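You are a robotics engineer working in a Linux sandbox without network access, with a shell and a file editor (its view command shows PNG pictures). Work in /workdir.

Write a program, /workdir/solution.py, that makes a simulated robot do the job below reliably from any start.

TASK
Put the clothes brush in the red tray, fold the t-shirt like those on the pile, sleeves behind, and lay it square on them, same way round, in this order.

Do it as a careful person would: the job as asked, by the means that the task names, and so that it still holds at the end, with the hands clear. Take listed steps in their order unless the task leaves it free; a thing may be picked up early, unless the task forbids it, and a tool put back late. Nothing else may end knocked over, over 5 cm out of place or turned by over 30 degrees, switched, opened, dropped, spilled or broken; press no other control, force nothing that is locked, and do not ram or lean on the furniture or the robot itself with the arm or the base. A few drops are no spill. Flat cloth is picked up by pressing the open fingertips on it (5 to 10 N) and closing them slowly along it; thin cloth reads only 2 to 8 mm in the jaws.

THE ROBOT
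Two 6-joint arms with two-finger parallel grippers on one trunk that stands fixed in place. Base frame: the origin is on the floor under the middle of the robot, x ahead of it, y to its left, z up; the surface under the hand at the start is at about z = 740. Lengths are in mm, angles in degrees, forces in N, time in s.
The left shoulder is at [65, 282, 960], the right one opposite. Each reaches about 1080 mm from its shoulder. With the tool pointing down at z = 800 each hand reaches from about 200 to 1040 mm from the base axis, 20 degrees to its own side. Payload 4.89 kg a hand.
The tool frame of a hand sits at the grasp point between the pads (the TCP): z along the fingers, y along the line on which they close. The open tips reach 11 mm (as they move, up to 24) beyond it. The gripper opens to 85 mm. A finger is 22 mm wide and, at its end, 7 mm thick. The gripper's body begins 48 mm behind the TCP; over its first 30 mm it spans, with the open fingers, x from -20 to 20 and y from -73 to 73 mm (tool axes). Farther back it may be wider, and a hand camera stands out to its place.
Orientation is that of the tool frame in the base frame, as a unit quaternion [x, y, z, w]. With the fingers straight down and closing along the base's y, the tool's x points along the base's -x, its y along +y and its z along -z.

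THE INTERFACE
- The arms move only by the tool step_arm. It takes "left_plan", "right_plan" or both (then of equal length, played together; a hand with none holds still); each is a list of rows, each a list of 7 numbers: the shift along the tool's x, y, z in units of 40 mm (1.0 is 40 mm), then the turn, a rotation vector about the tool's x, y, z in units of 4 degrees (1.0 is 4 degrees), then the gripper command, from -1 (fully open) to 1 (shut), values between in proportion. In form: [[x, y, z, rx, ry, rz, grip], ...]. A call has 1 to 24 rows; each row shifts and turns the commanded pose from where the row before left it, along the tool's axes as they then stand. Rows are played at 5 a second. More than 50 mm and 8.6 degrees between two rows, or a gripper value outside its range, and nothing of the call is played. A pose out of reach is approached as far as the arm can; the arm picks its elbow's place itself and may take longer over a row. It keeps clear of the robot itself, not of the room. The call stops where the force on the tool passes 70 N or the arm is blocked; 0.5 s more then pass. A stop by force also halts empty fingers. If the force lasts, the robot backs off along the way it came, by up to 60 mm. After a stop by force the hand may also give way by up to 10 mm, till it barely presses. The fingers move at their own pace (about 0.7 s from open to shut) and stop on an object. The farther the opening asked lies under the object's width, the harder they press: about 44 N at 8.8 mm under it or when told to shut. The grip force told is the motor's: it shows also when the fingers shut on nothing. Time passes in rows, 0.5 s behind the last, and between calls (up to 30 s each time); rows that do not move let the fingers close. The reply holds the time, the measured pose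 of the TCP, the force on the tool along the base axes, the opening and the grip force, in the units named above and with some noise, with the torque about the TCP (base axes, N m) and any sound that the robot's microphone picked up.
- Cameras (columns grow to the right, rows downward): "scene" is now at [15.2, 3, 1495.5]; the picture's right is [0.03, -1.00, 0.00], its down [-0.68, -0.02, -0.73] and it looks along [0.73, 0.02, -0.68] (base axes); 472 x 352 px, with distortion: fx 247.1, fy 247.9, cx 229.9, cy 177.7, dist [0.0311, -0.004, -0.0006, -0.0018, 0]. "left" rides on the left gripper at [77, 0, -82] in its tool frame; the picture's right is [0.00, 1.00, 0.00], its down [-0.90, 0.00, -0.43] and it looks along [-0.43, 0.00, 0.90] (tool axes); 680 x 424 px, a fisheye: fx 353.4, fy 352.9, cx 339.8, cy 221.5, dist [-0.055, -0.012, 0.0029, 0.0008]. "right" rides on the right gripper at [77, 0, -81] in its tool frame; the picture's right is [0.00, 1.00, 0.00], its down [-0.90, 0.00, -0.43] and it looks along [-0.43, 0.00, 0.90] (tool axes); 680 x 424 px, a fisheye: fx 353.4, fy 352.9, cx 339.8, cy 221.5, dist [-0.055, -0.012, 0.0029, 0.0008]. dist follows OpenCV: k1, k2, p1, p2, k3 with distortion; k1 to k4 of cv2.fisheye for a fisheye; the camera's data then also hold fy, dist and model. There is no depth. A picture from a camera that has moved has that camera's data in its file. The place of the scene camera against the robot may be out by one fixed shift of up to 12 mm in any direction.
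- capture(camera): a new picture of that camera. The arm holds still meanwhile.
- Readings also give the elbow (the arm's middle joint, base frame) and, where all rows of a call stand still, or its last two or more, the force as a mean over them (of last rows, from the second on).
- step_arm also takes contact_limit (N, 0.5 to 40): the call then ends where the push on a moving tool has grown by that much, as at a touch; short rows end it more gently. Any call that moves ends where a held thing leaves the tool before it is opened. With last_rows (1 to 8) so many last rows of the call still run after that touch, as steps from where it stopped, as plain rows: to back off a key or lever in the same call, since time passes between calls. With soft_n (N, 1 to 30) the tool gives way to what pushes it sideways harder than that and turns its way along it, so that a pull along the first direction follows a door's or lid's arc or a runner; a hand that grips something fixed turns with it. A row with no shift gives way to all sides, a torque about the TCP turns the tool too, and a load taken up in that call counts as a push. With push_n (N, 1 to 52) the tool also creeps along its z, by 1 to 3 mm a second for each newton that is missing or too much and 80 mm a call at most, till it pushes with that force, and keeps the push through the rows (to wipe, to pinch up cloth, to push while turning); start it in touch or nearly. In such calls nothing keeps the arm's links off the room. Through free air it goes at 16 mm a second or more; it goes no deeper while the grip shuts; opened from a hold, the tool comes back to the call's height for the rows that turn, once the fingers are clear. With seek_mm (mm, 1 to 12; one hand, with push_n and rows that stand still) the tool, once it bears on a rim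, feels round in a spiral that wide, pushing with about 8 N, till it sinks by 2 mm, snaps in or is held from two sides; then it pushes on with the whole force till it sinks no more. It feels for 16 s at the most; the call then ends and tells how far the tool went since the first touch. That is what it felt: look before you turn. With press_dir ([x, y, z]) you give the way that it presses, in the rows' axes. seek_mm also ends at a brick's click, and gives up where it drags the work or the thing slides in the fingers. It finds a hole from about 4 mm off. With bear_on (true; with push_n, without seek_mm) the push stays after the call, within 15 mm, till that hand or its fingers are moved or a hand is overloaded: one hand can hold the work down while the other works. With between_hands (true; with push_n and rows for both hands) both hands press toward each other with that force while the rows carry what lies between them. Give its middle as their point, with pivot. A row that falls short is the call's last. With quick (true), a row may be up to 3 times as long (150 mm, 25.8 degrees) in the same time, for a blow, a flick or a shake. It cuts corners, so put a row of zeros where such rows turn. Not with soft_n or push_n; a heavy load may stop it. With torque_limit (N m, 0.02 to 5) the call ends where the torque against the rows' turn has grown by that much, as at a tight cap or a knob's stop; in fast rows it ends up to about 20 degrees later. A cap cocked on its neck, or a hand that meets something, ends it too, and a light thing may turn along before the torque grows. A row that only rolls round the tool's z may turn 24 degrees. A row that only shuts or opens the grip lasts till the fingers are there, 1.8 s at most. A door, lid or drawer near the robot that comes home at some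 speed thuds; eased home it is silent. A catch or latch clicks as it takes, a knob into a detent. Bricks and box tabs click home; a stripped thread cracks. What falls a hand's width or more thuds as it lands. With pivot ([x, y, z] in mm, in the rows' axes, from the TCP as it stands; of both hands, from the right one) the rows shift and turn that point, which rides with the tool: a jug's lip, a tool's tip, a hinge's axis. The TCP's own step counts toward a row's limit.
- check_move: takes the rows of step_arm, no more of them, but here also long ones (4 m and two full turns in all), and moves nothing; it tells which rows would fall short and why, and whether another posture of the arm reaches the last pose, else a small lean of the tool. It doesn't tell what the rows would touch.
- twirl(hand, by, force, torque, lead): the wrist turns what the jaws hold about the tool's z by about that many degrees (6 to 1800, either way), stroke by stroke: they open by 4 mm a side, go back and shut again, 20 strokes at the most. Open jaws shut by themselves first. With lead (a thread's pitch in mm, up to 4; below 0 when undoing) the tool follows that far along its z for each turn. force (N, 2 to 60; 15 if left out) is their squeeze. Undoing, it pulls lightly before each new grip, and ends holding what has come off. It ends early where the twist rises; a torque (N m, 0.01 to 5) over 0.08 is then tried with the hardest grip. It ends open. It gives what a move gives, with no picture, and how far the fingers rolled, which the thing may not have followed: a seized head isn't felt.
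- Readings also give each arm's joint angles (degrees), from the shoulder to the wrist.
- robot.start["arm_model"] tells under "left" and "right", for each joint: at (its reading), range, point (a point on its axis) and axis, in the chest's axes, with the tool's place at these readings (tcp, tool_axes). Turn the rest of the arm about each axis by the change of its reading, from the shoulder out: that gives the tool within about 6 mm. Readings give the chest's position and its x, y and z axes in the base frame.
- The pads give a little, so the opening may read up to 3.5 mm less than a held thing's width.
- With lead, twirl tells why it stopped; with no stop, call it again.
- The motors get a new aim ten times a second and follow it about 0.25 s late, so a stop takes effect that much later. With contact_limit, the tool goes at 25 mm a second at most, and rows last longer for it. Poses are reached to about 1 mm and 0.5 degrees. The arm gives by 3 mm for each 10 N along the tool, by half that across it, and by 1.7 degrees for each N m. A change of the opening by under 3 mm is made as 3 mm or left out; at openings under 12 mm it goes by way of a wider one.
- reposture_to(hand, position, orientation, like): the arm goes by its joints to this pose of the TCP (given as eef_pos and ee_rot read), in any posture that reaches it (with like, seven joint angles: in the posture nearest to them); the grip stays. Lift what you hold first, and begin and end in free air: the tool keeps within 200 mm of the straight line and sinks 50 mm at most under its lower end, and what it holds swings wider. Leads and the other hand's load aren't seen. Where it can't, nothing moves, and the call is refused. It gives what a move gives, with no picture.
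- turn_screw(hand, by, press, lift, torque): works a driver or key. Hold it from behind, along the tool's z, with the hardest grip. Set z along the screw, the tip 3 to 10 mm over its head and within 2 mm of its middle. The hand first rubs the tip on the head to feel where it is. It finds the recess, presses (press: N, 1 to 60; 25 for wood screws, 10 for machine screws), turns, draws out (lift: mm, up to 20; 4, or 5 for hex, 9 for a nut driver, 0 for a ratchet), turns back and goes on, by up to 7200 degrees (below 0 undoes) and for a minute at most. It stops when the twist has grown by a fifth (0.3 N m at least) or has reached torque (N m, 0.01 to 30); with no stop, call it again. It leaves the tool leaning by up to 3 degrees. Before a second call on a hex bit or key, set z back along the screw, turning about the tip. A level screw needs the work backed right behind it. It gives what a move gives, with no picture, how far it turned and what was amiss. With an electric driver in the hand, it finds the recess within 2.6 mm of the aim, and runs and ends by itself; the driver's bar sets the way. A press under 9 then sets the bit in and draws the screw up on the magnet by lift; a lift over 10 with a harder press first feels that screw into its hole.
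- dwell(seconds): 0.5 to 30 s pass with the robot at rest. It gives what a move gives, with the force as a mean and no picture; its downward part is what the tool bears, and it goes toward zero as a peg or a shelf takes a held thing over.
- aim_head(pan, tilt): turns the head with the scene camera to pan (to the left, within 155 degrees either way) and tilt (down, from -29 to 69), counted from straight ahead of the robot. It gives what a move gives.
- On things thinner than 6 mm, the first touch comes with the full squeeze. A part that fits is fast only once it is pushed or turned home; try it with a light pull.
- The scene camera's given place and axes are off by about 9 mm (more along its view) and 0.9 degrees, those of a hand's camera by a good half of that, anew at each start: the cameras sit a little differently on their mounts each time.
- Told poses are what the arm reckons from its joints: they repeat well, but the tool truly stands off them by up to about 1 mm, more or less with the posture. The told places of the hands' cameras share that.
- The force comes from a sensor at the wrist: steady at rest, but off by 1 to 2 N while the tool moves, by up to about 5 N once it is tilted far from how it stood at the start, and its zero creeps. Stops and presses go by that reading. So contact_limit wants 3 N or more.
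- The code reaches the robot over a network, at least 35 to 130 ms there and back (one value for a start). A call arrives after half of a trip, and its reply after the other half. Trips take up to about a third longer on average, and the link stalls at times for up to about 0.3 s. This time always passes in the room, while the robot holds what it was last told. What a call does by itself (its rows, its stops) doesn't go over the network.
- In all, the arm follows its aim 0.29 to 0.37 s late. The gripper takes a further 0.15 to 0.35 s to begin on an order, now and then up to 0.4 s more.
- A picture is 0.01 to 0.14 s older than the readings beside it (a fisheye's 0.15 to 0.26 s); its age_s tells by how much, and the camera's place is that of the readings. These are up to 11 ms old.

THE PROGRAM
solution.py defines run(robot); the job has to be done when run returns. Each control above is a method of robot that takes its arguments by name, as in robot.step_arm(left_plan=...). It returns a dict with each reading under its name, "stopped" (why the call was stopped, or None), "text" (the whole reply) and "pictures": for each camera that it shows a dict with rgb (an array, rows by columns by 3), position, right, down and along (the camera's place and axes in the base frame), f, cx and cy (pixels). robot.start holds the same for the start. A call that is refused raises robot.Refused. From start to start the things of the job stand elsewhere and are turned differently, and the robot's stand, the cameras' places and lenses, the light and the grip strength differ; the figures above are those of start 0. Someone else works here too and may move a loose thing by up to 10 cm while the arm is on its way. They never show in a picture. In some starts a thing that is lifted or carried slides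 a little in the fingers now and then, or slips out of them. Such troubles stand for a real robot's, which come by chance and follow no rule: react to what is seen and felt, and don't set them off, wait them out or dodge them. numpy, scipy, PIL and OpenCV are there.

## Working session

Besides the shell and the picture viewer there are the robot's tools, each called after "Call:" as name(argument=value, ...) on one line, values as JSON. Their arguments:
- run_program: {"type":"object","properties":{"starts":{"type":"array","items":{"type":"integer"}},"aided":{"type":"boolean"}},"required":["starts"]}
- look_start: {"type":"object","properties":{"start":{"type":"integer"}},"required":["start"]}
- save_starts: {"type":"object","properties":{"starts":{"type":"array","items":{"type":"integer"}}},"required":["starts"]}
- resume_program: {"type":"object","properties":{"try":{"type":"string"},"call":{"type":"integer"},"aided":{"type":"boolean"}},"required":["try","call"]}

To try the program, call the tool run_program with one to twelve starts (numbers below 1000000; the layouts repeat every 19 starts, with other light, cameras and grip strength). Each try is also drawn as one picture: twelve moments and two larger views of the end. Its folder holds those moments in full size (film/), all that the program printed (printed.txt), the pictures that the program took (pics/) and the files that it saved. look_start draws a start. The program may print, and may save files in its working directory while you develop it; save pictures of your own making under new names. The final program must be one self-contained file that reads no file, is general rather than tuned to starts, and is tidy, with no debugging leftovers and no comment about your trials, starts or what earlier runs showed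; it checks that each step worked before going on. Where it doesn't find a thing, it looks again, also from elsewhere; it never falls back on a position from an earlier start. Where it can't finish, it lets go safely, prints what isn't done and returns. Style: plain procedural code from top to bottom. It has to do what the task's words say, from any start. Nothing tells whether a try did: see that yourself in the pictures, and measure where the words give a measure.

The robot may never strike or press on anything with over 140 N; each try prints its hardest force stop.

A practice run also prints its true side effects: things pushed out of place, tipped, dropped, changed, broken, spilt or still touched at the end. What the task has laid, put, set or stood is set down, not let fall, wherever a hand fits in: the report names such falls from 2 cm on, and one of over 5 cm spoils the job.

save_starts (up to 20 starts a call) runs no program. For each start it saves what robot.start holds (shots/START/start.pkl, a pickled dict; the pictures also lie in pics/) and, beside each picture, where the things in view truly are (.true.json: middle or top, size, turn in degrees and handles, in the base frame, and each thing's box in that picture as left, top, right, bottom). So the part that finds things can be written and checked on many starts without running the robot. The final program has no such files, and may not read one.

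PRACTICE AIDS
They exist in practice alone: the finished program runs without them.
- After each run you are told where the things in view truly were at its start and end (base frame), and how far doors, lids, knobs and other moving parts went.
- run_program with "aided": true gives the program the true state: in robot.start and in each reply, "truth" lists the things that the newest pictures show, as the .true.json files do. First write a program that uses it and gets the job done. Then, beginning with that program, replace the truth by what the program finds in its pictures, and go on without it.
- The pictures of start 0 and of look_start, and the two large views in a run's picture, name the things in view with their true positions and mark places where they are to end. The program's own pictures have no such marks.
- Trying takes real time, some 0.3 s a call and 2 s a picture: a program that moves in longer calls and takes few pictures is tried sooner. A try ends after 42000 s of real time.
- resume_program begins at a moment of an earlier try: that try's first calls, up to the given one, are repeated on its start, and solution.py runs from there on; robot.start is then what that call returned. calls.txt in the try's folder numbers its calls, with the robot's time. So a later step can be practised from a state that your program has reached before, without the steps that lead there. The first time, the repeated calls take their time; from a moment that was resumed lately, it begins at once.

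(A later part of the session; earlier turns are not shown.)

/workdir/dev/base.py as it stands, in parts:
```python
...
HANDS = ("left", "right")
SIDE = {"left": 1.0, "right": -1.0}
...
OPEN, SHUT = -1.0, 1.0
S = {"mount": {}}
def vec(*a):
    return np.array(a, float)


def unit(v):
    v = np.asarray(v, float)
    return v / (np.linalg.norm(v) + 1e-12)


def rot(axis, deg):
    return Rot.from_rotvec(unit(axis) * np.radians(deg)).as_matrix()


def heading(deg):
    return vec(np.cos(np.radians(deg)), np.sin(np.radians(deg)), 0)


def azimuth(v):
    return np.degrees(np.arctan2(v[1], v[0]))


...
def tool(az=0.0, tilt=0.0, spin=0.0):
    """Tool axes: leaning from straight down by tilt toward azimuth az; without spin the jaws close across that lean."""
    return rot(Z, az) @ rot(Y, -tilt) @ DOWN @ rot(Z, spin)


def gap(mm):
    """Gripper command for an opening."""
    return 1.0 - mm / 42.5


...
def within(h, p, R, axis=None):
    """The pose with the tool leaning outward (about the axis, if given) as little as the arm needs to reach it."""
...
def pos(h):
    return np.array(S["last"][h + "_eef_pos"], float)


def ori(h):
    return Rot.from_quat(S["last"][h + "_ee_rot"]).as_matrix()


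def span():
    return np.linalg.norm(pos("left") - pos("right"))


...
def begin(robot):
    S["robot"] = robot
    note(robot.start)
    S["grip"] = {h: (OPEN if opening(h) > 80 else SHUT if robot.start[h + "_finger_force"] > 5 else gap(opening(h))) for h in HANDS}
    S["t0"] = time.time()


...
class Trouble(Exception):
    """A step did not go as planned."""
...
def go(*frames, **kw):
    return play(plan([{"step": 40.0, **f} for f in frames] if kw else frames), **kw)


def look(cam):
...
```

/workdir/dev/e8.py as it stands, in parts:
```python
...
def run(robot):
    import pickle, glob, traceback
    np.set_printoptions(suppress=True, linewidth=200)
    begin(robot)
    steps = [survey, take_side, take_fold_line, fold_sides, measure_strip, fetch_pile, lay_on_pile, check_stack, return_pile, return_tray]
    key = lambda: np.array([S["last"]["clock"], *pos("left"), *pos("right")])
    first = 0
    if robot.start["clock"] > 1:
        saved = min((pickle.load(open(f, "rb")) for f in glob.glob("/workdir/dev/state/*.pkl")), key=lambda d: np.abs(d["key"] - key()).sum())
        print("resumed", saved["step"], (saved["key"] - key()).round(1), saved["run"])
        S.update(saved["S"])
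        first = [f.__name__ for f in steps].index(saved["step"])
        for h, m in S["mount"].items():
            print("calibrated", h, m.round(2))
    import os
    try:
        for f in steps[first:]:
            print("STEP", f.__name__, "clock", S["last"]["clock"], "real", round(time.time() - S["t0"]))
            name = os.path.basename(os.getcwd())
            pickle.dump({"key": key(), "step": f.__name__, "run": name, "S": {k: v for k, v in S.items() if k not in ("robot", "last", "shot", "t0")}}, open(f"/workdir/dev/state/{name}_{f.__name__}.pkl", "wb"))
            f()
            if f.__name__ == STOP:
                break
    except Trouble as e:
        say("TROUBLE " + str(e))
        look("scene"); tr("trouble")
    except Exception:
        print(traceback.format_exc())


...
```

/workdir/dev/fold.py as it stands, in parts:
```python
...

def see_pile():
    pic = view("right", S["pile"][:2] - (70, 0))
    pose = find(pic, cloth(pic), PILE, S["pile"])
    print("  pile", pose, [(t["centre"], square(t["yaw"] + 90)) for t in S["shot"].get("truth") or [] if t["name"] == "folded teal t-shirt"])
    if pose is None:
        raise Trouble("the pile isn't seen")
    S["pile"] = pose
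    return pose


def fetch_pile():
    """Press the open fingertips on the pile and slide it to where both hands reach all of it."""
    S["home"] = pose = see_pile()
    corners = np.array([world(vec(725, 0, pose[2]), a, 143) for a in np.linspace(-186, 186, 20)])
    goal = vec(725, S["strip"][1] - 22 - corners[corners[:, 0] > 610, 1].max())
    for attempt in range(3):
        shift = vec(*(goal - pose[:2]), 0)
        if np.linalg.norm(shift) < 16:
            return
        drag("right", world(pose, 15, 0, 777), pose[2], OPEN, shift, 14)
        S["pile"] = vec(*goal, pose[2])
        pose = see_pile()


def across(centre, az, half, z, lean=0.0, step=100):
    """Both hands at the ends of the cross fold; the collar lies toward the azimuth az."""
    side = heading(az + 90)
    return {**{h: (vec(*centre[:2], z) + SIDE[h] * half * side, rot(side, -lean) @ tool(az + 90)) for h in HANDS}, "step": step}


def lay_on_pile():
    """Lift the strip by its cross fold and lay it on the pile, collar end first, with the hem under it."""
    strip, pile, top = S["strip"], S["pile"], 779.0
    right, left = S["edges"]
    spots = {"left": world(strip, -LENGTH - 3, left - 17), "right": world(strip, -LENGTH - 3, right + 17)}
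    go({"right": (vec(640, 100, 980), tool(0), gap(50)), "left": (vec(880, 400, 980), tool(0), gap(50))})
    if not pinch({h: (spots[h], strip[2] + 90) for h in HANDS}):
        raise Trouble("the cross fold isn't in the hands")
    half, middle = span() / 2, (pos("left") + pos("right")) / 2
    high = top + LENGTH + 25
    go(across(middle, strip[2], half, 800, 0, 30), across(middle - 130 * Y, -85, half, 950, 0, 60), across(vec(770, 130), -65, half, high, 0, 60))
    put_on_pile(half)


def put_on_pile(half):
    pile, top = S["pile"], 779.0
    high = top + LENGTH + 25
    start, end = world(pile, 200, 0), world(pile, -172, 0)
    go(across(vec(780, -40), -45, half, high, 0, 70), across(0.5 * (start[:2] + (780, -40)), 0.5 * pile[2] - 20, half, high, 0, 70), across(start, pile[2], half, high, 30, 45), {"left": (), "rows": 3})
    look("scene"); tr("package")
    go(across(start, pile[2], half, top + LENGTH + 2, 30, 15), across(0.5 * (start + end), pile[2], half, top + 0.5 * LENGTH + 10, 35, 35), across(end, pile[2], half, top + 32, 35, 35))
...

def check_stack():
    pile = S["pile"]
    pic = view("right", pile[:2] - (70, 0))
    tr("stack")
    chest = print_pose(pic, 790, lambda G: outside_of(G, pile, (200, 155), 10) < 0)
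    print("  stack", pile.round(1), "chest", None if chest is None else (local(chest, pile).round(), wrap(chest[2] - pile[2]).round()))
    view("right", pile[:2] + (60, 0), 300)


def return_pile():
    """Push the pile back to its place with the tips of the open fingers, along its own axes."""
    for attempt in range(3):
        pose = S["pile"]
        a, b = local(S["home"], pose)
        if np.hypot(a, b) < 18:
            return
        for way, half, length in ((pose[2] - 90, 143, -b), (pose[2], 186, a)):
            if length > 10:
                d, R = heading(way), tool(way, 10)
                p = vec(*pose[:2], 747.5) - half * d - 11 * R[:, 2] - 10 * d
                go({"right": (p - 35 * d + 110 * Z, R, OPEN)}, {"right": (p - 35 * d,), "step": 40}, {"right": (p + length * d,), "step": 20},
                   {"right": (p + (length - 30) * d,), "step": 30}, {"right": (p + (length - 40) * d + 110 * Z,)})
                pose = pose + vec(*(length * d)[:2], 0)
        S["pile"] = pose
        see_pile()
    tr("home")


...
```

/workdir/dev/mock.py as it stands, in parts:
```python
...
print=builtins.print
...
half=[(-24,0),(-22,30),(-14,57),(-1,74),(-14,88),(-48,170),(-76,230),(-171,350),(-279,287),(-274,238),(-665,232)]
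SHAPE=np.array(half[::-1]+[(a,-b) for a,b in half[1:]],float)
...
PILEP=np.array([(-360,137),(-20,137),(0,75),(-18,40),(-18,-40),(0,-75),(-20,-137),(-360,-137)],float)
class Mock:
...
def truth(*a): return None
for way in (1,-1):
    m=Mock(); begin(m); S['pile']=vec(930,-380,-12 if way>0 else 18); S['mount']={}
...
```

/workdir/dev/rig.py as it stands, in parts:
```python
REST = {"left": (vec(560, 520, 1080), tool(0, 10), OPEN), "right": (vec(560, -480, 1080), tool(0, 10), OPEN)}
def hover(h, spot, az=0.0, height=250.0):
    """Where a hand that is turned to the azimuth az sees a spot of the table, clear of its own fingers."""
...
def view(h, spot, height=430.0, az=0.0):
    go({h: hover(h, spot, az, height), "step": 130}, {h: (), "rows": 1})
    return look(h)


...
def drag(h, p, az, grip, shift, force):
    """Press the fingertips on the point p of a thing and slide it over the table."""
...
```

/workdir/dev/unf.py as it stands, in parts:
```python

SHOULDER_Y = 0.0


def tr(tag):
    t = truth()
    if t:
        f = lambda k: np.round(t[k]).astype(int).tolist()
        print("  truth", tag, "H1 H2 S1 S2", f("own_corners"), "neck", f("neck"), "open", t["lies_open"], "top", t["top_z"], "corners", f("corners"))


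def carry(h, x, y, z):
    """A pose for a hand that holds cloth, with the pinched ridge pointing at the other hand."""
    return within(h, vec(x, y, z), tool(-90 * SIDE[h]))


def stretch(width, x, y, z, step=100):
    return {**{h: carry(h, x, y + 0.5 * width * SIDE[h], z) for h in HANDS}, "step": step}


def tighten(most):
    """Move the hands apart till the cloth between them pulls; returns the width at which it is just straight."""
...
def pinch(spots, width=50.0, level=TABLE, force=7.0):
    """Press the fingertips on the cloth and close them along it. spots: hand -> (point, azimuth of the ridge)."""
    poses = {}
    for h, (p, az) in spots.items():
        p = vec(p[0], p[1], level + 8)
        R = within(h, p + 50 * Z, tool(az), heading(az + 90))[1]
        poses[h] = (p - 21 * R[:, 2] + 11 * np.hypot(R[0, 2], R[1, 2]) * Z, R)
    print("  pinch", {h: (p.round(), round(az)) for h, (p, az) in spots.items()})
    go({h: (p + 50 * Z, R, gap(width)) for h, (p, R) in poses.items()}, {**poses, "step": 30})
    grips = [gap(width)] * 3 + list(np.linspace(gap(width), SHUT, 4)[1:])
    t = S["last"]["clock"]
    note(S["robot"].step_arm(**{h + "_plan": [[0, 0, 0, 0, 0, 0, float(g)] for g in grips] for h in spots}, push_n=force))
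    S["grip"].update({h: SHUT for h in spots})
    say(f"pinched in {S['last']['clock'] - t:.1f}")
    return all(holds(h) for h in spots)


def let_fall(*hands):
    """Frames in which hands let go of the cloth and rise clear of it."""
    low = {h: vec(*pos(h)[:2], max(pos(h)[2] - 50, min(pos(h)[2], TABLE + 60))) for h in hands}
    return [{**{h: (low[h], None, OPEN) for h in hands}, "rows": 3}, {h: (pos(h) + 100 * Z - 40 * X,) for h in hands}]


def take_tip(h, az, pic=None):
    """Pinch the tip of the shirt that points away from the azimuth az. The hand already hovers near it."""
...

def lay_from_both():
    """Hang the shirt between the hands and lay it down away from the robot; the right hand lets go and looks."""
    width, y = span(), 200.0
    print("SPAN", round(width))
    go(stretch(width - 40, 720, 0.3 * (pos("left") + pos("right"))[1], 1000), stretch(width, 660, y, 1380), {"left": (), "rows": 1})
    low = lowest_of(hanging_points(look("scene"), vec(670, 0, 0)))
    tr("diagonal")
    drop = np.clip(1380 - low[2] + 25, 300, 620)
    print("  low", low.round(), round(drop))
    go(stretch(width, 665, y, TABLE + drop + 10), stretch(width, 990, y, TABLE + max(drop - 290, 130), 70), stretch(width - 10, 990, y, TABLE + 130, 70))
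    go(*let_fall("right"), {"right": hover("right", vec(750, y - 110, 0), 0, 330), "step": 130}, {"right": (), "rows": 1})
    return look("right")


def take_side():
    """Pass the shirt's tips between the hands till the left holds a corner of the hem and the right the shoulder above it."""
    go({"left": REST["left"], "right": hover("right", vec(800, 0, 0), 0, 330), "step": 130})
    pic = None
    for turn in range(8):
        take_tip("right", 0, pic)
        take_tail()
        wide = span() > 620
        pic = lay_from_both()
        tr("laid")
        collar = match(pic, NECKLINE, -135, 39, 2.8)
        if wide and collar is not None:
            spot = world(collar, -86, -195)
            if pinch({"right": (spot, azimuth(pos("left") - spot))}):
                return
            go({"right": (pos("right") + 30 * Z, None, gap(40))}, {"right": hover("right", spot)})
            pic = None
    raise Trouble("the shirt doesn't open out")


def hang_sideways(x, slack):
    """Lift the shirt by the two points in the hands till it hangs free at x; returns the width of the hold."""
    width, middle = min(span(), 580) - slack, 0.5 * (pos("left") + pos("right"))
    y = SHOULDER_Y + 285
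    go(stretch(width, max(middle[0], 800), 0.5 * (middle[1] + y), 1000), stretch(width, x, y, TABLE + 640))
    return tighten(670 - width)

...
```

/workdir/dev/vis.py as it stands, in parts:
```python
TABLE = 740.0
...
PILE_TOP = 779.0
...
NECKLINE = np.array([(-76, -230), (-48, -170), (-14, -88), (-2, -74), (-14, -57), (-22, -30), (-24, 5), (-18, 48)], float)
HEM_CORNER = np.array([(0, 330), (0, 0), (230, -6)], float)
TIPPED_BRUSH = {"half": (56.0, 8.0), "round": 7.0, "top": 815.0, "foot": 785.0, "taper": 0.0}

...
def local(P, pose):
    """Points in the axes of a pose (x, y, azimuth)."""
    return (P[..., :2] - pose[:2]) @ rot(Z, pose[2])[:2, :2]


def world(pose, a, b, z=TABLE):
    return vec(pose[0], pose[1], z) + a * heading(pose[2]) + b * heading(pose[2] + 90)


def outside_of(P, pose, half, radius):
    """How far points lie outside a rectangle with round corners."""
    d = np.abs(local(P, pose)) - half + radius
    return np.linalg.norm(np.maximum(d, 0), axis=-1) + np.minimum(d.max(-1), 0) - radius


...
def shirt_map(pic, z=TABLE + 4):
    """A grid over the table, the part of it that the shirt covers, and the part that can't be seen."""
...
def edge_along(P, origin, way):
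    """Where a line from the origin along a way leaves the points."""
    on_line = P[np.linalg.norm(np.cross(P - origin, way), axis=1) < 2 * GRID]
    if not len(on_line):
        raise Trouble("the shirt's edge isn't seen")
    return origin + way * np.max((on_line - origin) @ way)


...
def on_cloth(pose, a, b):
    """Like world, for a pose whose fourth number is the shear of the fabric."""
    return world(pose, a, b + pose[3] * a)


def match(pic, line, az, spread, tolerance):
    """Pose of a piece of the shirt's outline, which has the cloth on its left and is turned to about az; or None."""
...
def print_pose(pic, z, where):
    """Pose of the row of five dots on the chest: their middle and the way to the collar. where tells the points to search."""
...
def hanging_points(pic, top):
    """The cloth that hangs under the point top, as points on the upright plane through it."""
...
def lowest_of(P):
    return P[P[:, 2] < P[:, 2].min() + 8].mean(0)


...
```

```bash
cd /workdir/dev && cp unf.py unf_016.py && cp fold.py fold_016.py && python3 - <<'E'
s=open('unf.py').read()
s=s.replace('''

SHOULDER_Y = 0.0

''','\n',1)
i=s.index('def lay_from_both')
s=s[:i]+'''def lay_from_both():
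    """Hang the shirt between the hands and lay it down away from the robot."""
    width, y = span(), 200.0
    print("SPAN", round(width))
    go(stretch(width - 40, 720, 0.3 * (pos("left") + pos("right"))[1], 1000), stretch(width, 660, y, 1380), {"left": (), "rows": 1})
    low = lowest_of(hanging_points(look("scene"), vec(670, 0, 0)))
    tr("diagonal")
    drop = np.clip(1380 - low[2] + 25, 300, 620)
    print("  low", low.round(), round(drop))
    go(stretch(width, 665, y, TABLE + drop + 10), stretch(width, 990, y, TABLE + max(drop - 290, 130), 70), stretch(width - 10, 990, y, TABLE + 130, 70))


def take_sleeves():
    """Pass the shirt's tips between the hands till it lies on its face and each hand holds a sleeve."""
    go({"left": REST["left"], "right": hover("right", vec(800, 0, 0), 0, 330), "step": 130})
    for turn in range(8):
        take_tip("right", 0)
        take_tail()
        wide = span() > 620
        lay_from_both()
        if wide:
            go(*let_fall("left"), {"left": hover("left", vec(750, 170, 0), 0, 350), "step": 130}, {"left": (), "rows": 1})
            pic = look("left")
            tr("laid")
            collar = match(pic, NECKLINE, -135, 39, 2.8)
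            if collar is not None and not shows_print(pic, collar):
                return take_tip("left", collar[2] + 110, pic)
            go({"left": REST["left"], "step": 130})
        go(*let_fall("right"), {"right": hover("right", vec(750, 90, 0), 0, 330), "step": 130}, {"right": (), "rows": 1})
    raise Trouble("the shirt doesn't open out")


def lay_flat():
    """Hang the shirt by its sleeves and lay it out face up, with its hem along the table's front edge."""
    width, y, top = span(), 130.0, 1340.0
    go(stretch(width - 30, 820, y, 1000), stretch(width - 10, 600, y, top))
    width = tighten(740 - width)
    P = hanging_points(look("scene"), vec(610, 0, 0))
    tr("sleeves")
    length = np.clip(top - np.mean([lowest_of(P[np.abs(P[:, 1] - y - side) < 40])[2] for side in (-120, 120)]), 440, 580)
    end = min(600 + length, 1085)
    height = 135 + 1.6 * (600 + length - end)
    print("  length", length.round(), end.round(), height.round())
    go(stretch(width, 580, y, TABLE + length + 30, 60), stretch(width, 640, y, TABLE + length - 10, 40), stretch(width, end, y, TABLE + height, 55), stretch(width, end, y, TABLE + 100, 40))
    go(*let_fall(*HANDS), {**{h: hover(h, vec(770, y + 200 * SIDE[h], 0), 0, 300) for h in HANDS}, "step": 130}, {"left": (), "rows": 1})
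'''
open('unf.py','w').write(s)

v=open('vis.py').read()
v=v.replace('''HEM_CORNER = np.array([(0, 330), (0, 0), (230, -6)], float)
''','''COLLAR = np.array([(-48, -170), (-14, -88), (-2, -74), (-14, -57), (-22, -30), (-24, 0), (-22, 30), (-14, 57), (-2, 74), (-14, 88), (-48, 170)], float)
HEM_CORNERS = {"left": np.array([(310, 6), (0, 0), (0, -200)], float), "right": np.array([(0, 200), (0, 0), (310, -6)], float)}
''')
open('vis.py','w').write(v)

f=open('fold.py').read()
a=f.index('def see_pile'); b=f.index('def fetch_pile'); c=f.index('def check_stack')
f='''

WIDTH, LENGTH = 282.0, 362.0
HEM_HALF = 317.0
HALF_FOLD = vec(665, 265, -15)


def fingertips(h):
    return pos(h) + 24 * ori(h)[:, 2]


def holding(h, p, R):
    """The pose that puts the shut fingertips at p."""
    R = within(h, p - 24 * R[:, 2], R)[1]
    return p - 24 * R[:, 2], R


def take_cross_fold():
    """Pinch the two side seams where the cross fold is to be."""
    spots = {}
    for h in HANDS:
        corner = match(look(h), HEM_CORNERS[h], 0, 24, 3.5)
        if corner is None:
            raise Trouble("a corner of the hem isn't seen")
        spots[h] = on_cloth(corner, HEM_HALF, -16 * SIDE[h])
    tr("flat")
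    line = spots["left"] - spots["right"]
    print("  line", np.linalg.norm(line).round(), azimuth(line).round())
    if not pinch({h: (spots[h], azimuth(line) - 90 - 60 * SIDE[h]) for h in HANDS}):
        raise Trouble("the side seams aren't in the hands")


def fold_across():
    """Lift the shirt by its cross fold and lay it down with the hem under the chest."""
    def at(pose, a, height, step):
        return {**{h: holding(h, world(pose, a, SIDE[h] * width / 2, TABLE + height), tool(pose[2] - 60 * SIDE[h])) for h in HANDS}, "step": step}

    line, middle = fingertips("left") - fingertips("right"), 0.5 * (fingertips("left") + fingertips("right"))
    width = np.linalg.norm(line) - 8
    go(at(vec(*middle[:2], azimuth(line) - 90), -20, 200, 70), at(HALF_FOLD, 360, LENGTH + 70, 70))
    tighten(60)
    width = np.linalg.norm(fingertips("left") - fingertips("right")) - 8
    look("scene"); tr("across")
    go(at(HALF_FOLD, 400, LENGTH + 8, 30), at(HALF_FOLD, 340, LENGTH - 17, 30), at(HALF_FOLD, 0, 12, 40))
    back = -heading(HALF_FOLD[2])
    go({**{h: (pos(h) + 8 * back, None, gap(50)) for h in HANDS}, "rows": 3}, {**{h: (pos(h) + 20 * back + 70 * Z,) for h in HANDS}, "step": 35},
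       {"left": hover("left", world(HALF_FOLD, 150, -40), 0, 400), "right": REST["right"], "step": 130}, {"left": (), "rows": 1})


def measure_half():
    pic = look("left")
    tr("half")
    collar = match(pic, COLLAR, HALF_FOLD[2], 24, 3.5)
    if collar is None:
        raise Trouble("the collar isn't seen")
    G, shirt, unseen = shirt_map(pic, TABLE + 8)
    P = G[shirt]
    edge = {b: edge_along(P, world(HALF_FOLD, 60, b, TABLE + 8), -heading(HALF_FOLD[2])) for b in (-WIDTH / 2, 0, WIDTH / 2)}
    chest = print_pose(pic, TABLE + 6, lambda G: outside_of(G, S["pile"], (200, 155), 10) > 0)
    print("  half: collar", local(collar, HALF_FOLD).round(), (collar[2] - HALF_FOLD[2]).round(1), "edge", [local(e, collar).round() for e in edge.values()], "chest", None if chest is None else local(chest, collar).round())
    S["ends"] = {"left": edge[-WIDTH / 2] + 22 * heading(HALF_FOLD[2]), "right": world(collar, -90, -WIDTH / 2)}
    S["shirt"] = P


'''+f[a:b]+'''def fetch_pile():
    """Press the open fingertips on the pile and slide it to where both hands reach all of it."""
    go({"left": REST["left"], "step": 130})
    S["home"] = pose = see_pile()
    goal = next(vec(725, y) for y in np.arange(-200, -500, -5.0) if outside_of(S["shirt"], vec(725, y, pose[2]), (186, 143), 0).min() > 14)
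    print("  goal", goal)
    for attempt in range(3):
        shift = vec(*(goal - pose[:2]), 0)
        if np.linalg.norm(shift) < 16:
            return
        drag("right", world(pose, 15, 0, 777), pose[2], OPEN, shift, 14)
        S["pile"] = vec(*goal, pose[2])
        pose = see_pile()


def take_fold_line():
    """Pinch all layers at both ends of the right fold line."""
    ends = S["ends"]
    az = azimuth(ends["right"] - ends["left"])
    go({"left": (ends["left"] + vec(-60, 80, 200), tool(az, 18), gap(50)), "right": (*within("right", ends["right"] + vec(0, -60, 200), tool(az)), gap(50))})
    if not pinch({"left": (ends["left"], az, 18), "right": (ends["right"], az)}):
        raise Trouble("the fold line isn't in the hands")


def fold_sides():
    """Lay the left side on the pile on its face, turn back over it, and set the right fold on the pile's edge."""
    def at(pose, b, z, step):
        return {"left": holding("left", world(pose, -161, b, z), tool(pose[2], 10)),
                "right": holding("right", world(pose, length - 161, b, z), rot(heading(pose[2]), 15) @ tool(pose[2])), "step": step}

    pile, top = S["pile"], PILE_TOP
    line = fingertips("right") - fingertips("left")
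    length = np.linalg.norm(line) - 5
    lying = vec(*(fingertips("left") + 161 * unit(line))[:2], azimuth(line))
    go(at(lying, 10, TABLE + 150, 50), at(lying, -40, TABLE + 420, 70), at(vec(760, -50, -10), 0, top + 540, 70))
    tighten(50)
    length = np.linalg.norm(fingertips("left") - fingertips("right")) - 8
    look("scene"); tr("line")
    go(at(pile, -50, top + 530, 40), {"left": (), "rows": 4})
    look("scene"); tr("over")
    go(at(pile, -40, top + 491, 20), at(pile, 110, top + 364, 40), at(pile, 215, top + 270, 30))
    look("scene"); tr("turn")
    go(at(pile, 14 - WIDTH / 2, top + 12, 35))
    look("scene"); tr("down")
    out = heading(pile[2] - 90)
    go({**{h: (pos(h) + 14 * out, None, gap(40)) for h in HANDS}, "rows": 3}, {**{h: (pos(h) + 20 * out + 90 * Z,) for h in HANDS}, "step": 35}, {"left": REST["left"], "step": 130})


'''+f[c:]
f=f.replace('''    view("right", pile[:2] + (60, 0), 300)
''','''    for az in (0, 75):
        go({"right": (*within("right", world(pile, 0, 0, 800) - 290 * heading(az) + 90 * Z, tool(az, 55)), OPEN)}, {"right": (), "rows": 1})
        look("right")
''')
open('fold.py','w').write(f)

s=open('unf.py').read()
s=s.replace('''    for h, (p, az) in spots.items():
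        p = vec(p[0], p[1], level + 8)
        R = within(h, p + 50 * Z, tool(az), heading(az + 90))[1]''','''    for h, (p, az, *tilt) in spots.items():
        p = vec(p[0], p[1], level + 8)
        R = within(h, p + 50 * Z, tool(az, *tilt), heading(az + 90))[1]''')
s=s.replace("for h, (p, az) in spots.items()})","for h, (p, az, *_) in spots.items()})")
open('unf.py','w').write(s)
e=open('e8.py').read()
e=e.replace("[survey, take_side, take_fold_line, fold_sides, measure_strip, fetch_pile, lay_on_pile, check_stack, return_pile, return_tray]","[survey, take_sleeves, lay_flat, take_cross_fold, fold_across, measure_half, fetch_pile, take_fold_line, fold_sides, check_stack, return_pile, return_tray]")
open('e8.py','w').write(e)

m=open('mock.py').read()
i=m.index("for way in (1,-1):")
m=m[:i]+'''HALF=np.array([(-362,238)]+[p for p in half[::-1] if p[0]>-300]+[(a,-b) for a,b in half[1:] if a>-300]+[(-362,-238)],float)
for way in (1,-1):
    m=Mock(); begin(m); S['pile']=vec(930,-380,-12 if way>0 else 13); S['mount']={}
    pile=lambda p:(PILEP,vec(*world(p,180,0)[:2],p[2]),777)
    def step(f,things=(),scene='/workdir/runs/014_start9/pics/102_scene'):
        print('STEP',f.__name__); m.things=[pile(S['pile']),*things]; m.scene=scene; f()
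    go(stretch(710,750,-250,900)); go({h:(None,None,SHUT) for h in HANDS})
    real_tail=take_tail; real_shows=shows_print
    shows_print=lambda *a:False
    def take_tail():
        real_tail(); go({'left':carry('left',750,100,770),'right':carry('right',760,-620,890)}); m.things=[pile(S['pile']),(SHAPE,vec(800,-40,-141),744)]
    step(take_sleeves,[(SHAPE,vec(800,-40,-141),744)])
    take_tail=real_tail
    step(lay_flat)
    step(take_cross_fold,[(SHAPE,vec(1335+way*35,130,way*3),744)])
    step(fold_across)
    step(measure_half,[(HALF,vec(*world(HALF_FOLD,358,0)[:2],-15),747)])
    real_see=see_pile
    def see_pile():
        global n
        n+=1
        if n==2: S['pile']=vec(725,-255,S['pile'][2])
        if n==4: S['pile']=S['home']+(3,3,0)
        m.things=[pile(S['pile'])]
        return real_see()
    n=0
    step(fetch_pile); step(take_fold_line); step(fold_sides); step(check_stack)
    see_pile=real_see
'''
open('mock.py','w').write(m)
E
./mk.sh base.py cam.py vis.py rig.py unf.py fold.py e8.py && python3 mock.py 2>&1 | grep -v "^   rows" | cut -c1-170 | tail -150
```

```text
STEP fold_across
   -> l [1048.  376. 1186.] tilt 54 j7 -78 r [ 943.  -38. 1189.] tilt 46 j7 -28 t 50
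   -> l [1053.  395. 1186.] tilt 54 j7 -79 r [ 938.  -57. 1189.] tilt 46 j7 -29 t 52
  tightened 427 to 467
[taut] real 1 clock 51.8 | l [1052.6, 395.0, 1186.0] F [0, 0, 0] o 4 | r [937.6, -57.3, 1188.7] F [0, 0, 0] o 4 
   -> l [724. 483. 776.] tilt 0 j7 -92 r [607.  47. 776.] tilt 0 j7 -15 t 56
   -> l [ 767.  188. 1140.] tilt 0 j7 8 r [ 560. -480. 1080.] tilt 10 j7 -24 t 59
STEP measure_half
  match [1012.8   170.99  -15.16   -0.  ] rms 0.7 others [3.7, 4.2, 4.7]
  dots [2, 1, 0, -1, -2] [817. 223. 746.] pitch 27.1 error 0.6
  half: collar [360.  -1.] -0.2 edge [array([-365., -141.]), array([-364.,   -0.]), array([-365.,  141.])] chest [-202.   -1.]
STEP fetch_pile
   -> l [ 560.  520. 1080.] tilt 10 j7 -29 r [ 560. -480. 1080.] tilt 10 j7 -24 t 61
   -> l [ 560.  520. 1080.] tilt 10 j7 -29 r [ 820. -380. 1170.] tilt 0 j7 -7 t 62
  pile [ 931.06135932 -381.07926458  -12.06615715] []
  goal [ 725. -275.]
   -> l [ 560.  520. 1080.] tilt 10 j7 -29 r [ 946. -384.  785.] tilt 0 j7 6 t 65
   -> l [ 560.  520. 1080.] tilt 10 j7 -29 r [ 737. -277.  785.] tilt 0 j7 13 t 68
[dragged] real 2 clock 68.4 | l [560.0, 520.0, 1080.0] F [0, 0, 0] o 85.0 | r [737.0, -276.8, 785.0] F [0, 0, 0] o 85.0 
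   -> l [ 560.  520. 1080.] tilt 10 j7 -29 r [ 737. -277.  815.] tilt 0 j7 13 t 69
   -> l [ 560.  520. 1080.] tilt 10 j7 -29 r [ 616. -255. 1170.] tilt 0 j7 3 t 71
  pile [ 726.33106983 -256.15583088  -12.0895357 ] []
   -> l [ 560.  520. 1080.] tilt 10 j7 -29 r [ 741. -259.  785.] tilt 0 j7 14 t 73
   -> l [ 560.  520. 1080.] tilt 10 j7 -29 r [ 739. -281.  785.] tilt 0 j7 12 t 74
[dragged] real 2 clock 74.4 | l [560.0, 520.0, 1080.0] F [0, 0, 0] o 85.0 | r [739.4, -281.1, 785.0] F [0, 0, 0] o 85.0 
   -> l [ 560.  520. 1080.] tilt 10 j7 -29 r [ 739. -281.  815.] tilt 0 j7 12 t 75
   -> l [ 560.  520. 1080.] tilt 10 j7 -29 r [ 616. -275. 1170.] tilt 0 j7 1 t 77
  pile [ 726.32580841 -276.18997438  -12.08953574] []
STEP take_fold_line
   -> l [585. 204. 948.] tilt 18 j7 -7 r [889.  -2. 940.] tilt 12 j7 33 t 78
  pinch {'left': (array([645., 124., 748.]), -15), 'right': (array([889.,  58., 740.]), -15)}
   -> l [639. 126. 771.] tilt 18 j7 -0 r [883.  60. 771.] tilt 18 j7 39 t 80
   -> l [639. 126. 771.] tilt 18 j7 -0 r [883.  60. 771.] tilt 18 j7 39 t 81
[pinched in 1.8] real 2 clock 81.4 | l [638.6, 126.1, 771.4] F [0, 0, 0] o 4 | r [882.8, 60.1, 771.4] F [0, 0, 0] o 4 
STEP fold_sides
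   -> l [ 596.  -20. 1342.] tilt 14 j7 19 r [ 834.  -76. 1337.] tilt 40 j7 22 t 84
   -> l [ 581.  -17. 1343.] tilt 14 j7 19 r [ 849.  -79. 1337.] tilt 40 j7 22 t 85
  tightened 245 to 275
[taut] real 2 clock 85.2 | l [581.4, -16.9, 1342.6] F [0, 0, 0] o 4 | r [849.0, -79.1, 1337.1] F [0, 0, 0] o 4 
   -> l [ 548. -281. 1327.] tilt 40 j7 36 r [ 814. -355. 1330.] tilt 26 j7 1 t 88
   -> l [ 610.  -31. 1073.] tilt 10 j7 17 r [ 876.  -95. 1072.] tilt 16 j7 22 t 91
   -> l [ 538. -366.  815.] tilt 10 j7 39 r [ 805. -429.  814.] tilt 15 j7 -4 t 94
   -> l [ 560.  520. 1080.] tilt 10 j7 -29 r [ 801. -449.  904.] tilt 15 j7 -6 t 98
STEP check_stack
   -> l [ 560.  520. 1080.] tilt 10 j7 -29 r [ 617. -276. 1170.] tilt 0 j7 1 t 99
  dots [2, 1, 0, -1, -2] [ 702. -273.  790.] pitch 26.4 error 0.2
  stack [ 726.3 -276.2  -12.1] chest (array([-25.,  -2.]), np.float64(-0.0))
   !! right [ 436. -276.  890.] [  3.  29. 162. 247.  93.   2.] 688
   !! right [ 436. -276.  890.] [  3.  29. 162. 247.  93.   2.] 688
   -> l [ 560.  520. 1080.] tilt 10 j7 -29 r [ 436. -276.  890.] tilt 55 j7 2 t 101
   !! right [ 479. -332.  890.] [-26.  26. 164. 237.  57. -27.] 697
   !! right [ 522. -388.  890.] [-40.  15. 155. 196.  40. -57.] 638
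   -> l [ 560.  520. 1080.] tilt 10 j7 -29 r [ 651. -556.  890.] tilt 55 j7 -133 t 103
   -> l [750. 105. 900.] tilt 0 j7 -76 r [ 750. -605.  900.] tilt 0 j7 -116 t 2
   -> l [750. 105. 900.] tilt 0 j7 -76 r [ 750. -605.  900.] tilt 0 j7 -116 t 3
STEP take_sleeves
   -> l [ 560.  520. 1080.] tilt 10 j7 -29 r [ 779.   -2. 1070.] tilt 0 j7 21 t 4
  pinch {'right': (array([740., 263., 744.]), 1)}
   -> l [ 560.  520. 1080.] tilt 10 j7 -29 r [733. 263. 771.] tilt 20 j7 38 t 6
   -> l [ 560.  520. 1080.] tilt 10 j7 -29 r [733. 263. 771.] tilt 20 j7 38 t 8
[pinched in 1.8] real 0 clock 7.8 | l [560.0, 520.0, 1080.0] F [0, 0, 0] o 85.0 | r [732.9, 263.2, 771.5] F [0, 0, 0] o 4 
   -> l [ 560.  520. 1080.] tilt 10 j7 -29 r [ 720.  140. 1570.] tilt 86 j7 -51 t 10
  hang [740. 371. 783.] 780
   -> l [750.  89. 990.] tilt 0 j7 -74 r [ 760. -680.  890.] tilt 0 j7 -121 t 13
   -> l [ 969.  355. 1040.] tilt 14 j7 -95 r [ 760. -680.  890.] tilt 0 j7 -121 t 15
   -> l [1024.  565. 1040.] tilt 28 j7 -106 r [ 760. -680.  890.] tilt 0 j7 -121 t 16
  pinch {'left': (array([1167.,  530.,  744.]), -96)}
   -> l [1044.  504.  791.] tilt 64 j7 -103 r [ 760. -680.  890.] tilt 0 j7 -121 t 18
   -> l [1044.  504.  791.] tilt 64 j7 -103 r [ 760. -680.  890.] tilt 0 j7 -121 t 20
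[pinched in 1.8] real 0 clock 19.6 | l [1044.3, 504.3, 791.0] F [0, 0, 0] o 4 | r [760.0, -680.0, 890.0] F [0, 0, 0] o 4 
   -> l [750. 100. 770.] tilt 0 j7 -75 r [ 760. -620.  890.] tilt 0 j7 -117 t 21
SPAN 730
   -> l [ 660.  565. 1380.] tilt 8 j7 -117 r [ 660. -165. 1380.] tilt 12 j7 -80 t 24
  low [670. 333. 852.] 553
   -> l [990. 560. 870.] tilt 10 j7 -107 r [ 990. -160.  870.] tilt 16 j7 -83 t 27
   -> l [ 728.  170. 1090.] tilt 0 j7 10 r [ 990. -160.  870.] tilt 16 j7 -83 t 29
  match [ 798.75  -41.29 -140.97   -0.02] rms 0.6 others [2.8, 3.8, 3.9]
  pinch {'left': (array([734., 319., 744.]), -40)}
   -> l [734. 319. 769.] tilt 0 j7 -43 r [ 990. -160.  870.] tilt 16 j7 -83 t 31
   -> l [734. 319. 769.] tilt 0 j7 -43 r [ 990. -160.  870.] tilt 16 j7 -83 t 33
[pinched in 1.8] real 1 clock 33.0 | l [734.3, 319.5, 769.0] F [0, 0, 0] o 4 | r [990.0, -160.0, 870.0] F [0, 0, 0] o 4 
STEP lay_flat
   -> l [ 600.  401. 1340.] tilt 0 j7 -102 r [ 600. -141. 1340.] tilt 0 j7 -75 t 35
   -> l [ 600.  451. 1340.] tilt 0 j7 -108 r [ 600. -191. 1340.] tilt 0 j7 -80 t 38
  tightened 543 to 641
[taut] real 1 clock 37.8 | l [600.0, 450.6, 1340.0] F [0, 0, 0] o 4 | r [600.0, -190.6, 1340.0] F [0, 0, 0] o 4 
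  length 440.0 1040.0 135.0
   -> l [1040.  446.  840.] tilt 20 j7 -100 r [1040. -186.  840.] tilt 28 j7 -84 t 42
   -> l [ 760.  330. 1040.] tilt 0 j7 -4 r [ 759.  -70. 1040.] tilt 0 j7 17 t 44
STEP take_cross_fold
  match [647.43 396.44  -3.3    0.  ] rms 0.9 others [7.2, 8.5]
  match [623.21 -67.76  -2.85   0.  ] rms 0.8 others [7.9]
  line 430.0 87.0
  pinch {'left': (array([963., 363., 740.]), -63), 'right': (array([941., -67., 740.]), 57)}
   -> l [963. 363. 769.] tilt 0 j7 -68 r [938. -71. 771.] tilt 12 j7 -45 t 46
   -> l [963. 363. 769.] tilt 0 j7 -68 r [938. -71. 771.] tilt 12 j7 -45 t 48
[pinched in 1.8] real 1 clock 48.0 | l [963.0, 362.5, 769.0] F [0, 0, 0] o 4 | r [938.3, -71.1, 770.8] F [0, 0, 0] o 4 
STEP fold_across
   -> l [1048.  377. 1186.] tilt 54 j7 -78 r [ 943.  -39. 1189.] tilt 44 j7 -29 t 50
   -> l [1053.  396. 1186.] tilt 54 j7 -79 r [ 938.  -58. 1189.] tilt 44 j7 -30 t 52
  tightened 428 to 468
[taut] real 1 clock 51.6 | l [1052.9, 395.9, 1185.9] F [0, 0, 0] o 4 | r [937.9, -57.9, 1189.4] F [0, 0, 0] o 4 
   -> l [724. 484. 776.] tilt 0 j7 -92 r [606.  46. 776.] tilt 0 j7 -15 t 56
   -> l [ 767.  188. 1140.] tilt 0 j7 8 r [ 560. -480. 1080.] tilt 10 j7 -24 t 59
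STEP measure_half
  match [1012.8   170.99  -15.16   -0.  ] rms 0.7 others [4.2, 4.7, 4.8]
  dots [2, 1, 0, -1, -2] [817. 223. 746.] pitch 27.1 error 0.7
  half: collar [360.  -1.] -0.2 edge [array([-365., -141.]), array([-364.,   -0.]), array([-365.,  141.])] chest [-202.   -1.]
STEP fetch_pile
   -> l [ 560.  520. 1080.] tilt 10 j7 -29 r [ 560. -480. 1080.] tilt 10 j7 -24 t 61
   -> l [ 560.  520. 1080.] tilt 10 j7 -29 r [ 820. -380. 1170.] tilt 0 j7 -7 t 62
  pile [ 931.32567178 -380.30292186   12.9571705 ] []
  goal [ 725. -290.]
   -> l [ 560.  520. 1080.] tilt 10 j7 -29 r [ 946. -377.  785.] tilt 0 j7 -19 t 64
   -> l [ 560.  520. 1080.] tilt 10 j7 -29 r [ 737. -285.  785.] tilt 0 j7 -13 t 68
[dragged] real 2 clock 68.0 | l [560.0, 520.0, 1080.0] F [0, 0, 0] o 85.0 | r [736.9, -285.4, 785.0] F [0, 0, 0] o 85.0 
   -> l [ 560.  520. 1080.] tilt 10 j7 -29 r [ 737. -285.  815.] tilt 0 j7 -13 t 69
   -> l [ 560.  520. 1080.] tilt 10 j7 -29 r [ 615. -255. 1170.] tilt 0 j7 3 t 70
  pile [ 726.13905675 -255.36696244   12.91830117] []
   -> l [ 560.  520. 1080.] tilt 10 j7 -29 r [ 741. -252.  785.] tilt 0 j7 -10 t 73
   -> l [ 560.  520. 1080.] tilt 10 j7 -29 r [ 740. -290.  785.] tilt 0 j7 -13 t 74
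[dragged] real 2 clock 74.2 | l [560.0, 520.0, 1080.0] F [0, 0, 0] o 85.0 | r [739.5, -289.7, 785.0] F [0, 0, 0] o 85.0 
   -> l [ 560.  520. 1080.] tilt 10 j7 -29 r [ 740. -290.  815.] tilt 0 j7 -13 t 75
   -> l [ 560.  520. 1080.] tilt 10 j7 -29 r [ 616. -290. 1170.] tilt 0 j7 -0 t 76
  pile [ 726.22567903 -290.30273909   12.97072676] []
STEP take_fold_line
   -> l [585. 204. 948.] tilt 18 j7 -7 r [889.  -2. 940.] tilt 12 j7 33 t 78
  pinch {'left': (array([645., 124., 748.]), -15), 'right': (array([889.,  58., 740.]), -15)}
   -> l [639. 126. 771.] tilt 18 j7 -0 r [883.  60. 771.] tilt 18 j7 39 t 79
   -> l [639. 126. 771.] tilt 18 j7 -0 r [883.  60. 771.] tilt 18 j7 39 t 81
[pinched in 1.8] real 2 clock 81.2 | l [638.6, 126.1, 771.4] F [0, 0, 0] o 4 | r [882.8, 60.2, 771.4] F [0, 0, 0] o 4 
STEP fold_sides
   -> l [ 596.  -20. 1342.] tilt 14 j7 19 r [ 834.  -76. 1337.] tilt 40 j7 22 t 84
   -> l [ 581.  -17. 1343.] tilt 14 j7 19 r [ 849.  -79. 1337.] tilt 40 j7 22 t 85
  tightened 245 to 275
[taut] real 2 clock 85.0 | l [581.4, -16.8, 1342.6] F [0, 0, 0] o 4 | r [849.0, -79.2, 1337.0] F [0, 0, 0] o 4 
   -> l [ 566. -361. 1322.] tilt 58 j7 66 r [ 834. -322. 1330.] tilt 30 j7 -22 t 88
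   -> l [ 517. -118. 1073.] tilt 10 j7 54 r [ 786.  -62. 1072.] tilt 15 j7 -1 t 92
   -> l [ 588. -441.  811.] tilt 34 j7 66 r [ 862. -396.  814.] tilt 15 j7 -26 t 95
   -> l [ 560.  520. 1080.] tilt 10 j7 -29 r [ 867. -415.  904.] tilt 15 j7 -27 t 98
STEP check_stack
   -> l [ 560.  520. 1080.] tilt 10 j7 -29 r [ 617. -290. 1170.] tilt 0 j7 -0 t 100
  dots [2, 1, 0, -1, -2] [ 701. -295.  790.] pitch 26.3 error 0.4
  stack [ 726.2 -290.3   13. ] chest (array([-25.,   1.]), np.float64(0.0))
   !! right [ 436. -290.  890.] [ -1.  30. 164. 249.  89.  -1.] 699
   !! right [ 436. -290.  890.] [ -1.  30. 164. 249.  89.  -1.] 699
   -> l [ 560.  520. 1080.] tilt 10 j7 -29 r [ 436. -290.  890.] tilt 55 j7 -1 t 101
   !! right [ 479. -346.  890.] [-30.  25. 164. 235.  54. -30.] 702
   !! right [ 522. -402.  890.] [-42.  14. 155. 192.  39. -61.] 636
   -> l [ 560.  520. 1080.] tilt 10 j7 -29 r [ 651. -570.  890.] tilt 55 j7 -135 t 103
```

```bash
cd /workdir/dev && python3 - <<'E'
f=open('fold.py').read()
a=f.index('    for az in (0, 75):'); b=f.index('def return_pile')
f=f[:a]+'''    go({"right": (vec(520, pile[1], 1000), tool(0, 20), OPEN)}, {"right": (), "rows": 1})
    look("right")
    go({"right": REST["right"], "left": (world(pile, 0, 300, 900), tool(-90, 50), OPEN)}, {"left": (), "rows": 1})
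    look("left")
    go({"left": REST["left"], "step": 130})


'''+f[b:]
open('fold.py','w').write(f)
E
./mk.sh base.py cam.py vis.py rig.py unf.py fold.py e8.py && python3 mock.py 2>&1 | grep "!!\|Trace\|Error\|STEP"
```

```text
STEP take_sleeves
STEP lay_flat
STEP take_cross_fold
STEP fold_across
STEP measure_half
STEP fetch_pile
STEP take_fold_line
STEP fold_sides
STEP check_stack
STEP take_sleeves
STEP lay_flat
STEP take_cross_fold
STEP fold_across
STEP measure_half
STEP fetch_pile
STEP take_fold_line
STEP fold_sides
STEP check_stack
```

Call:
run_program(starts=[2,3,5,6,8,4], aided=true)

```text
start 2: the program ran to its end; ended at 130 s after 77 calls; force stops 0; side effects: tee caddy was pushed out of place; studio tee is still touched; picture: runs/021_start2/film.png
truly, at the start (base frame, mm): clothes brush middle [912.0, -307.0, 795.0], turned -80.0 degrees; tee caddy top [822.0, 452.0, 744.0], turned -73.0 degrees; teal t-shirt middle [893.0, -12.0, 784.0], its own corners (two of the hem, then the upper outer ends) [[885.0, 82.0, 743.0], [911.0, -23.0, 742.0], [767.0, 68.0, 752.0], [952.0, 57.0, 741.0]], the middle of its top edge [861.0, -121.0, 744.0], 12% lying open; folded teal t-shirt middle [922.0, -326.0, 769.0], turned -94.0 degrees; folded teal t-shirt middle [916.0, -320.0, 750.0], turned -97.0 degrees; red tray middle [822.0, 452.0, 757.0], turned -73.0 degrees
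truly, at the end (base frame, mm): clothes brush middle [744.0, 888.0, 760.0], turned -80.0 degrees; tee caddy top [739.0, 881.0, 744.0], turned -80.0 degrees; teal t-shirt middle [606.0, 114.0, 1142.0], its own corners (two of the hem, then the upper outer ends) [[618.0, 355.0, 797.0], [611.0, -113.0, 806.0], [591.0, -222.0, 1312.0], [601.0, 481.0, 1311.0]], the middle of its top edge [581.0, 99.0, 1210.0], 10% lying open

start 3: the program ran to its end; ended at 126 s after 77 calls; force stops 0; side effects: tee caddy was pushed out of place; studio tee is still touched; picture: runs/021_start3/film.png
truly, at the start (base frame, mm): clothes brush middle [892.0, -370.0, 795.0], turned -89.0 degrees; tee caddy top [839.0, 438.0, 744.0], turned -101.0 degrees; teal t-shirt middle [893.0, -12.0, 784.0], its own corners (two of the hem, then the upper outer ends) [[885.0, 82.0, 743.0], [911.0, -23.0, 742.0], [767.0, 68.0, 752.0], [952.0, 57.0, 741.0]], the middle of its top edge [861.0, -121.0, 744.0], 12% lying open; folded teal t-shirt middle [899.0, -389.0, 769.0], turned -102.0 degrees; folded teal t-shirt middle [894.0, -382.0, 750.0], turned -105.0 degrees
truly, at the end (base frame, mm): clothes brush middle [739.0, 885.0, 760.0], turned -79.0 degrees; tee caddy top [741.0, 879.0, 744.0], turned -80.0 degrees; teal t-shirt middle [586.0, 467.0, 913.0], its own corners (two of the hem, then the upper outer ends) [[593.0, 644.0, 810.0], [565.0, 488.0, 553.0], [582.0, 416.0, 626.0], [600.0, 485.0, 1310.0]], the middle of its top edge [562.0, 531.0, 967.0], 9% lying open

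start 5: the program ran to its end; ended at 103 s after 71 calls; force stops 1, the hardest at 70 N; side effects: tee caddy was pushed out of place; picture: runs/021_start5/film.png
truly, at the start (base frame, mm): clothes brush middle [922.0, -325.0, 795.0], turned -57.0 degrees; tee caddy top [836.0, 445.0, 744.0], turned -97.0 degrees; teal t-shirt middle [847.0, -29.0, 784.0], its own corners (two of the hem, then the upper outer ends) [[855.0, -122.0, 743.0], [829.0, -18.0, 742.0], [972.0, -109.0, 752.0], [788.0, -97.0, 741.0]], the middle of its top edge [879.0, 81.0, 744.0], 12% lying open
truly, at the end (base frame, mm): clothes brush middle [691.0, 202.0, 760.0], turned -90.0 degrees; tee caddy top [716.0, 213.0, 744.0], turned -97.0 degrees; teal t-shirt middle [847.0, -29.0, 784.0], its own corners (two of the hem, then the upper outer ends) [[855.0, -122.0, 743.0], [829.0, -18.0, 742.0], [972.0, -109.0, 752.0], [788.0, -97.0, 741.0]], the middle of its top edge [879.0, 81.0, 744.0], 12% lying open; red tray middle [716.0, 213.0, 757.0], turned -97.0 degrees

start 6: the program ran to its end; ended at 164 s after 96 calls; force stops 0; side effects: tee caddy was pushed out of place; studio tee is still touched; picture: runs/021_start6/film.png
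truly, at the start (base frame, mm): clothes brush middle [927.0, -321.0, 795.0], turned -88.0 degrees; tee caddy top [797.0, 445.0, 744.0], turned -85.0 degrees; teal t-shirt middle [893.0, -12.0, 784.0], its own corners (two of the hem, then the upper outer ends) [[885.0, 82.0, 743.0], [911.0, -22.0, 742.0], [767.0, 69.0, 752.0], [952.0, 57.0, 741.0]], the middle of its top edge [861.0, -121.0, 744.0], 12% lying open; red tray middle [797.0, 445.0, 757.0], turned -85.0 degrees; folded teal t-shirt middle [934.0, -341.0, 769.0], turned -102.0 degrees; folded teal t-shirt middle [929.0, -334.0, 750.0], turned -105.0 degrees
truly, at the end (base frame, mm): clothes brush middle [741.0, 889.0, 760.0], turned -80.0 degrees; tee caddy top [742.0, 883.0, 744.0], turned -80.0 degrees; teal t-shirt middle [606.0, 113.0, 1145.0], its own corners (two of the hem, then the upper outer ends) [[618.0, 354.0, 799.0], [612.0, -114.0, 811.0], [589.0, -229.0, 1312.0], [605.0, 484.0, 1309.0]], the middle of its top edge [576.0, 98.0, 1216.0], 11% lying open

start 8: the program ran to its end; ended at 125 s after 77 calls; force stops 0; side effects: tee caddy was pushed out of place; studio tee is still touched; picture: runs/021_start8/film.png
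truly, at the start (base frame, mm): clothes brush middle [851.0, -322.0, 795.0], turned -75.0 degrees; tee caddy top [790.0, 441.0, 744.0], turned -114.0 degrees; teal t-shirt middle [893.0, -12.0, 784.0], its own corners (two of the hem, then the upper outer ends) [[885.0, 82.0, 743.0], [911.0, -22.0, 742.0], [767.0, 69.0, 752.0], [952.0, 57.0, 741.0]], the middle of its top edge [861.0, -121.0, 744.0], 12% lying open; face cloth middle [638.0, -802.0, 743.0], its own corners [[740.0, -680.0, 744.0], [524.0, -698.0, 743.0], [540.0, -917.0, 743.0], [757.0, -900.0, 743.0]], 100% lying open; brush cap middle [520.0, -960.0, 779.0], turned -180.0 degrees; brush cap middle [465.0, -990.0, 779.0], turned -180.0 degrees; settled polish bottle middle [520.0, -960.0, 765.0], turned 180.0 degrees; settled polish bottle middle [465.0, -990.0, 765.0], turned 180.0 degrees
truly, at the end (base frame, mm): clothes brush middle [743.0, 887.0, 760.0], turned -80.0 degrees; tee caddy top [743.0, 881.0, 744.0], turned -80.0 degrees; teal t-shirt middle [607.0, 117.0, 1145.0], its own corners (two of the hem, then the upper outer ends) [[624.0, 362.0, 805.0], [617.0, -113.0, 811.0], [593.0, -226.0, 1312.0], [603.0, 486.0, 1311.0]], the middle of its top edge [581.0, 101.0, 1217.0], 10% lying open

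start 4: the program ran to its end; ended at 167 s after 90 calls; force stops 0; side effects: tee caddy was pushed out of place; studio tee is still touched; picture: runs/021_start4/film.png
truly, at the start (base frame, mm): clothes brush middle [821.0, -383.0, 795.0], turned -78.0 degrees; tee caddy top [802.0, 452.0, 744.0], turned -86.0 degrees; teal t-shirt middle [847.0, -28.0, 784.0], its own corners (two of the hem, then the upper outer ends) [[855.0, -122.0, 743.0], [829.0, -18.0, 742.0], [973.0, -109.0, 752.0], [788.0, -97.0, 741.0]], the middle of its top edge [879.0, 81.0, 744.0], 12% lying open; red tray middle [802.0, 452.0, 757.0], turned -86.0 degrees; face cloth middle [638.0, -802.0, 743.0], its own corners [[740.0, -680.0, 744.0], [524.0, -698.0, 743.0], [540.0, -917.0, 743.0], [757.0, -900.0, 743.0]], 100% lying open; brush cap middle [520.0, -960.0, 779.0], turned -180.0 degrees; brush cap middle [465.0, -990.0, 779.0], turned -180.0 degrees; settled polish bottle middle [520.0, -960.0, 765.0], turned 180.0 degrees
truly, at the end (base frame, mm): clothes brush middle [739.0, 886.0, 760.0], turned -79.0 degrees; tee caddy top [737.0, 881.0, 744.0], turned -80.0 degrees; teal t-shirt middle [604.0, 126.0, 1155.0], its own corners (two of the hem, then the upper outer ends) [[620.0, 353.0, 807.0], [619.0, -121.0, 838.0], [600.0, -234.0, 1313.0], [597.0, 503.0, 1305.0]], the middle of its top edge [583.0, 128.0, 1193.0], 11% lying open
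```

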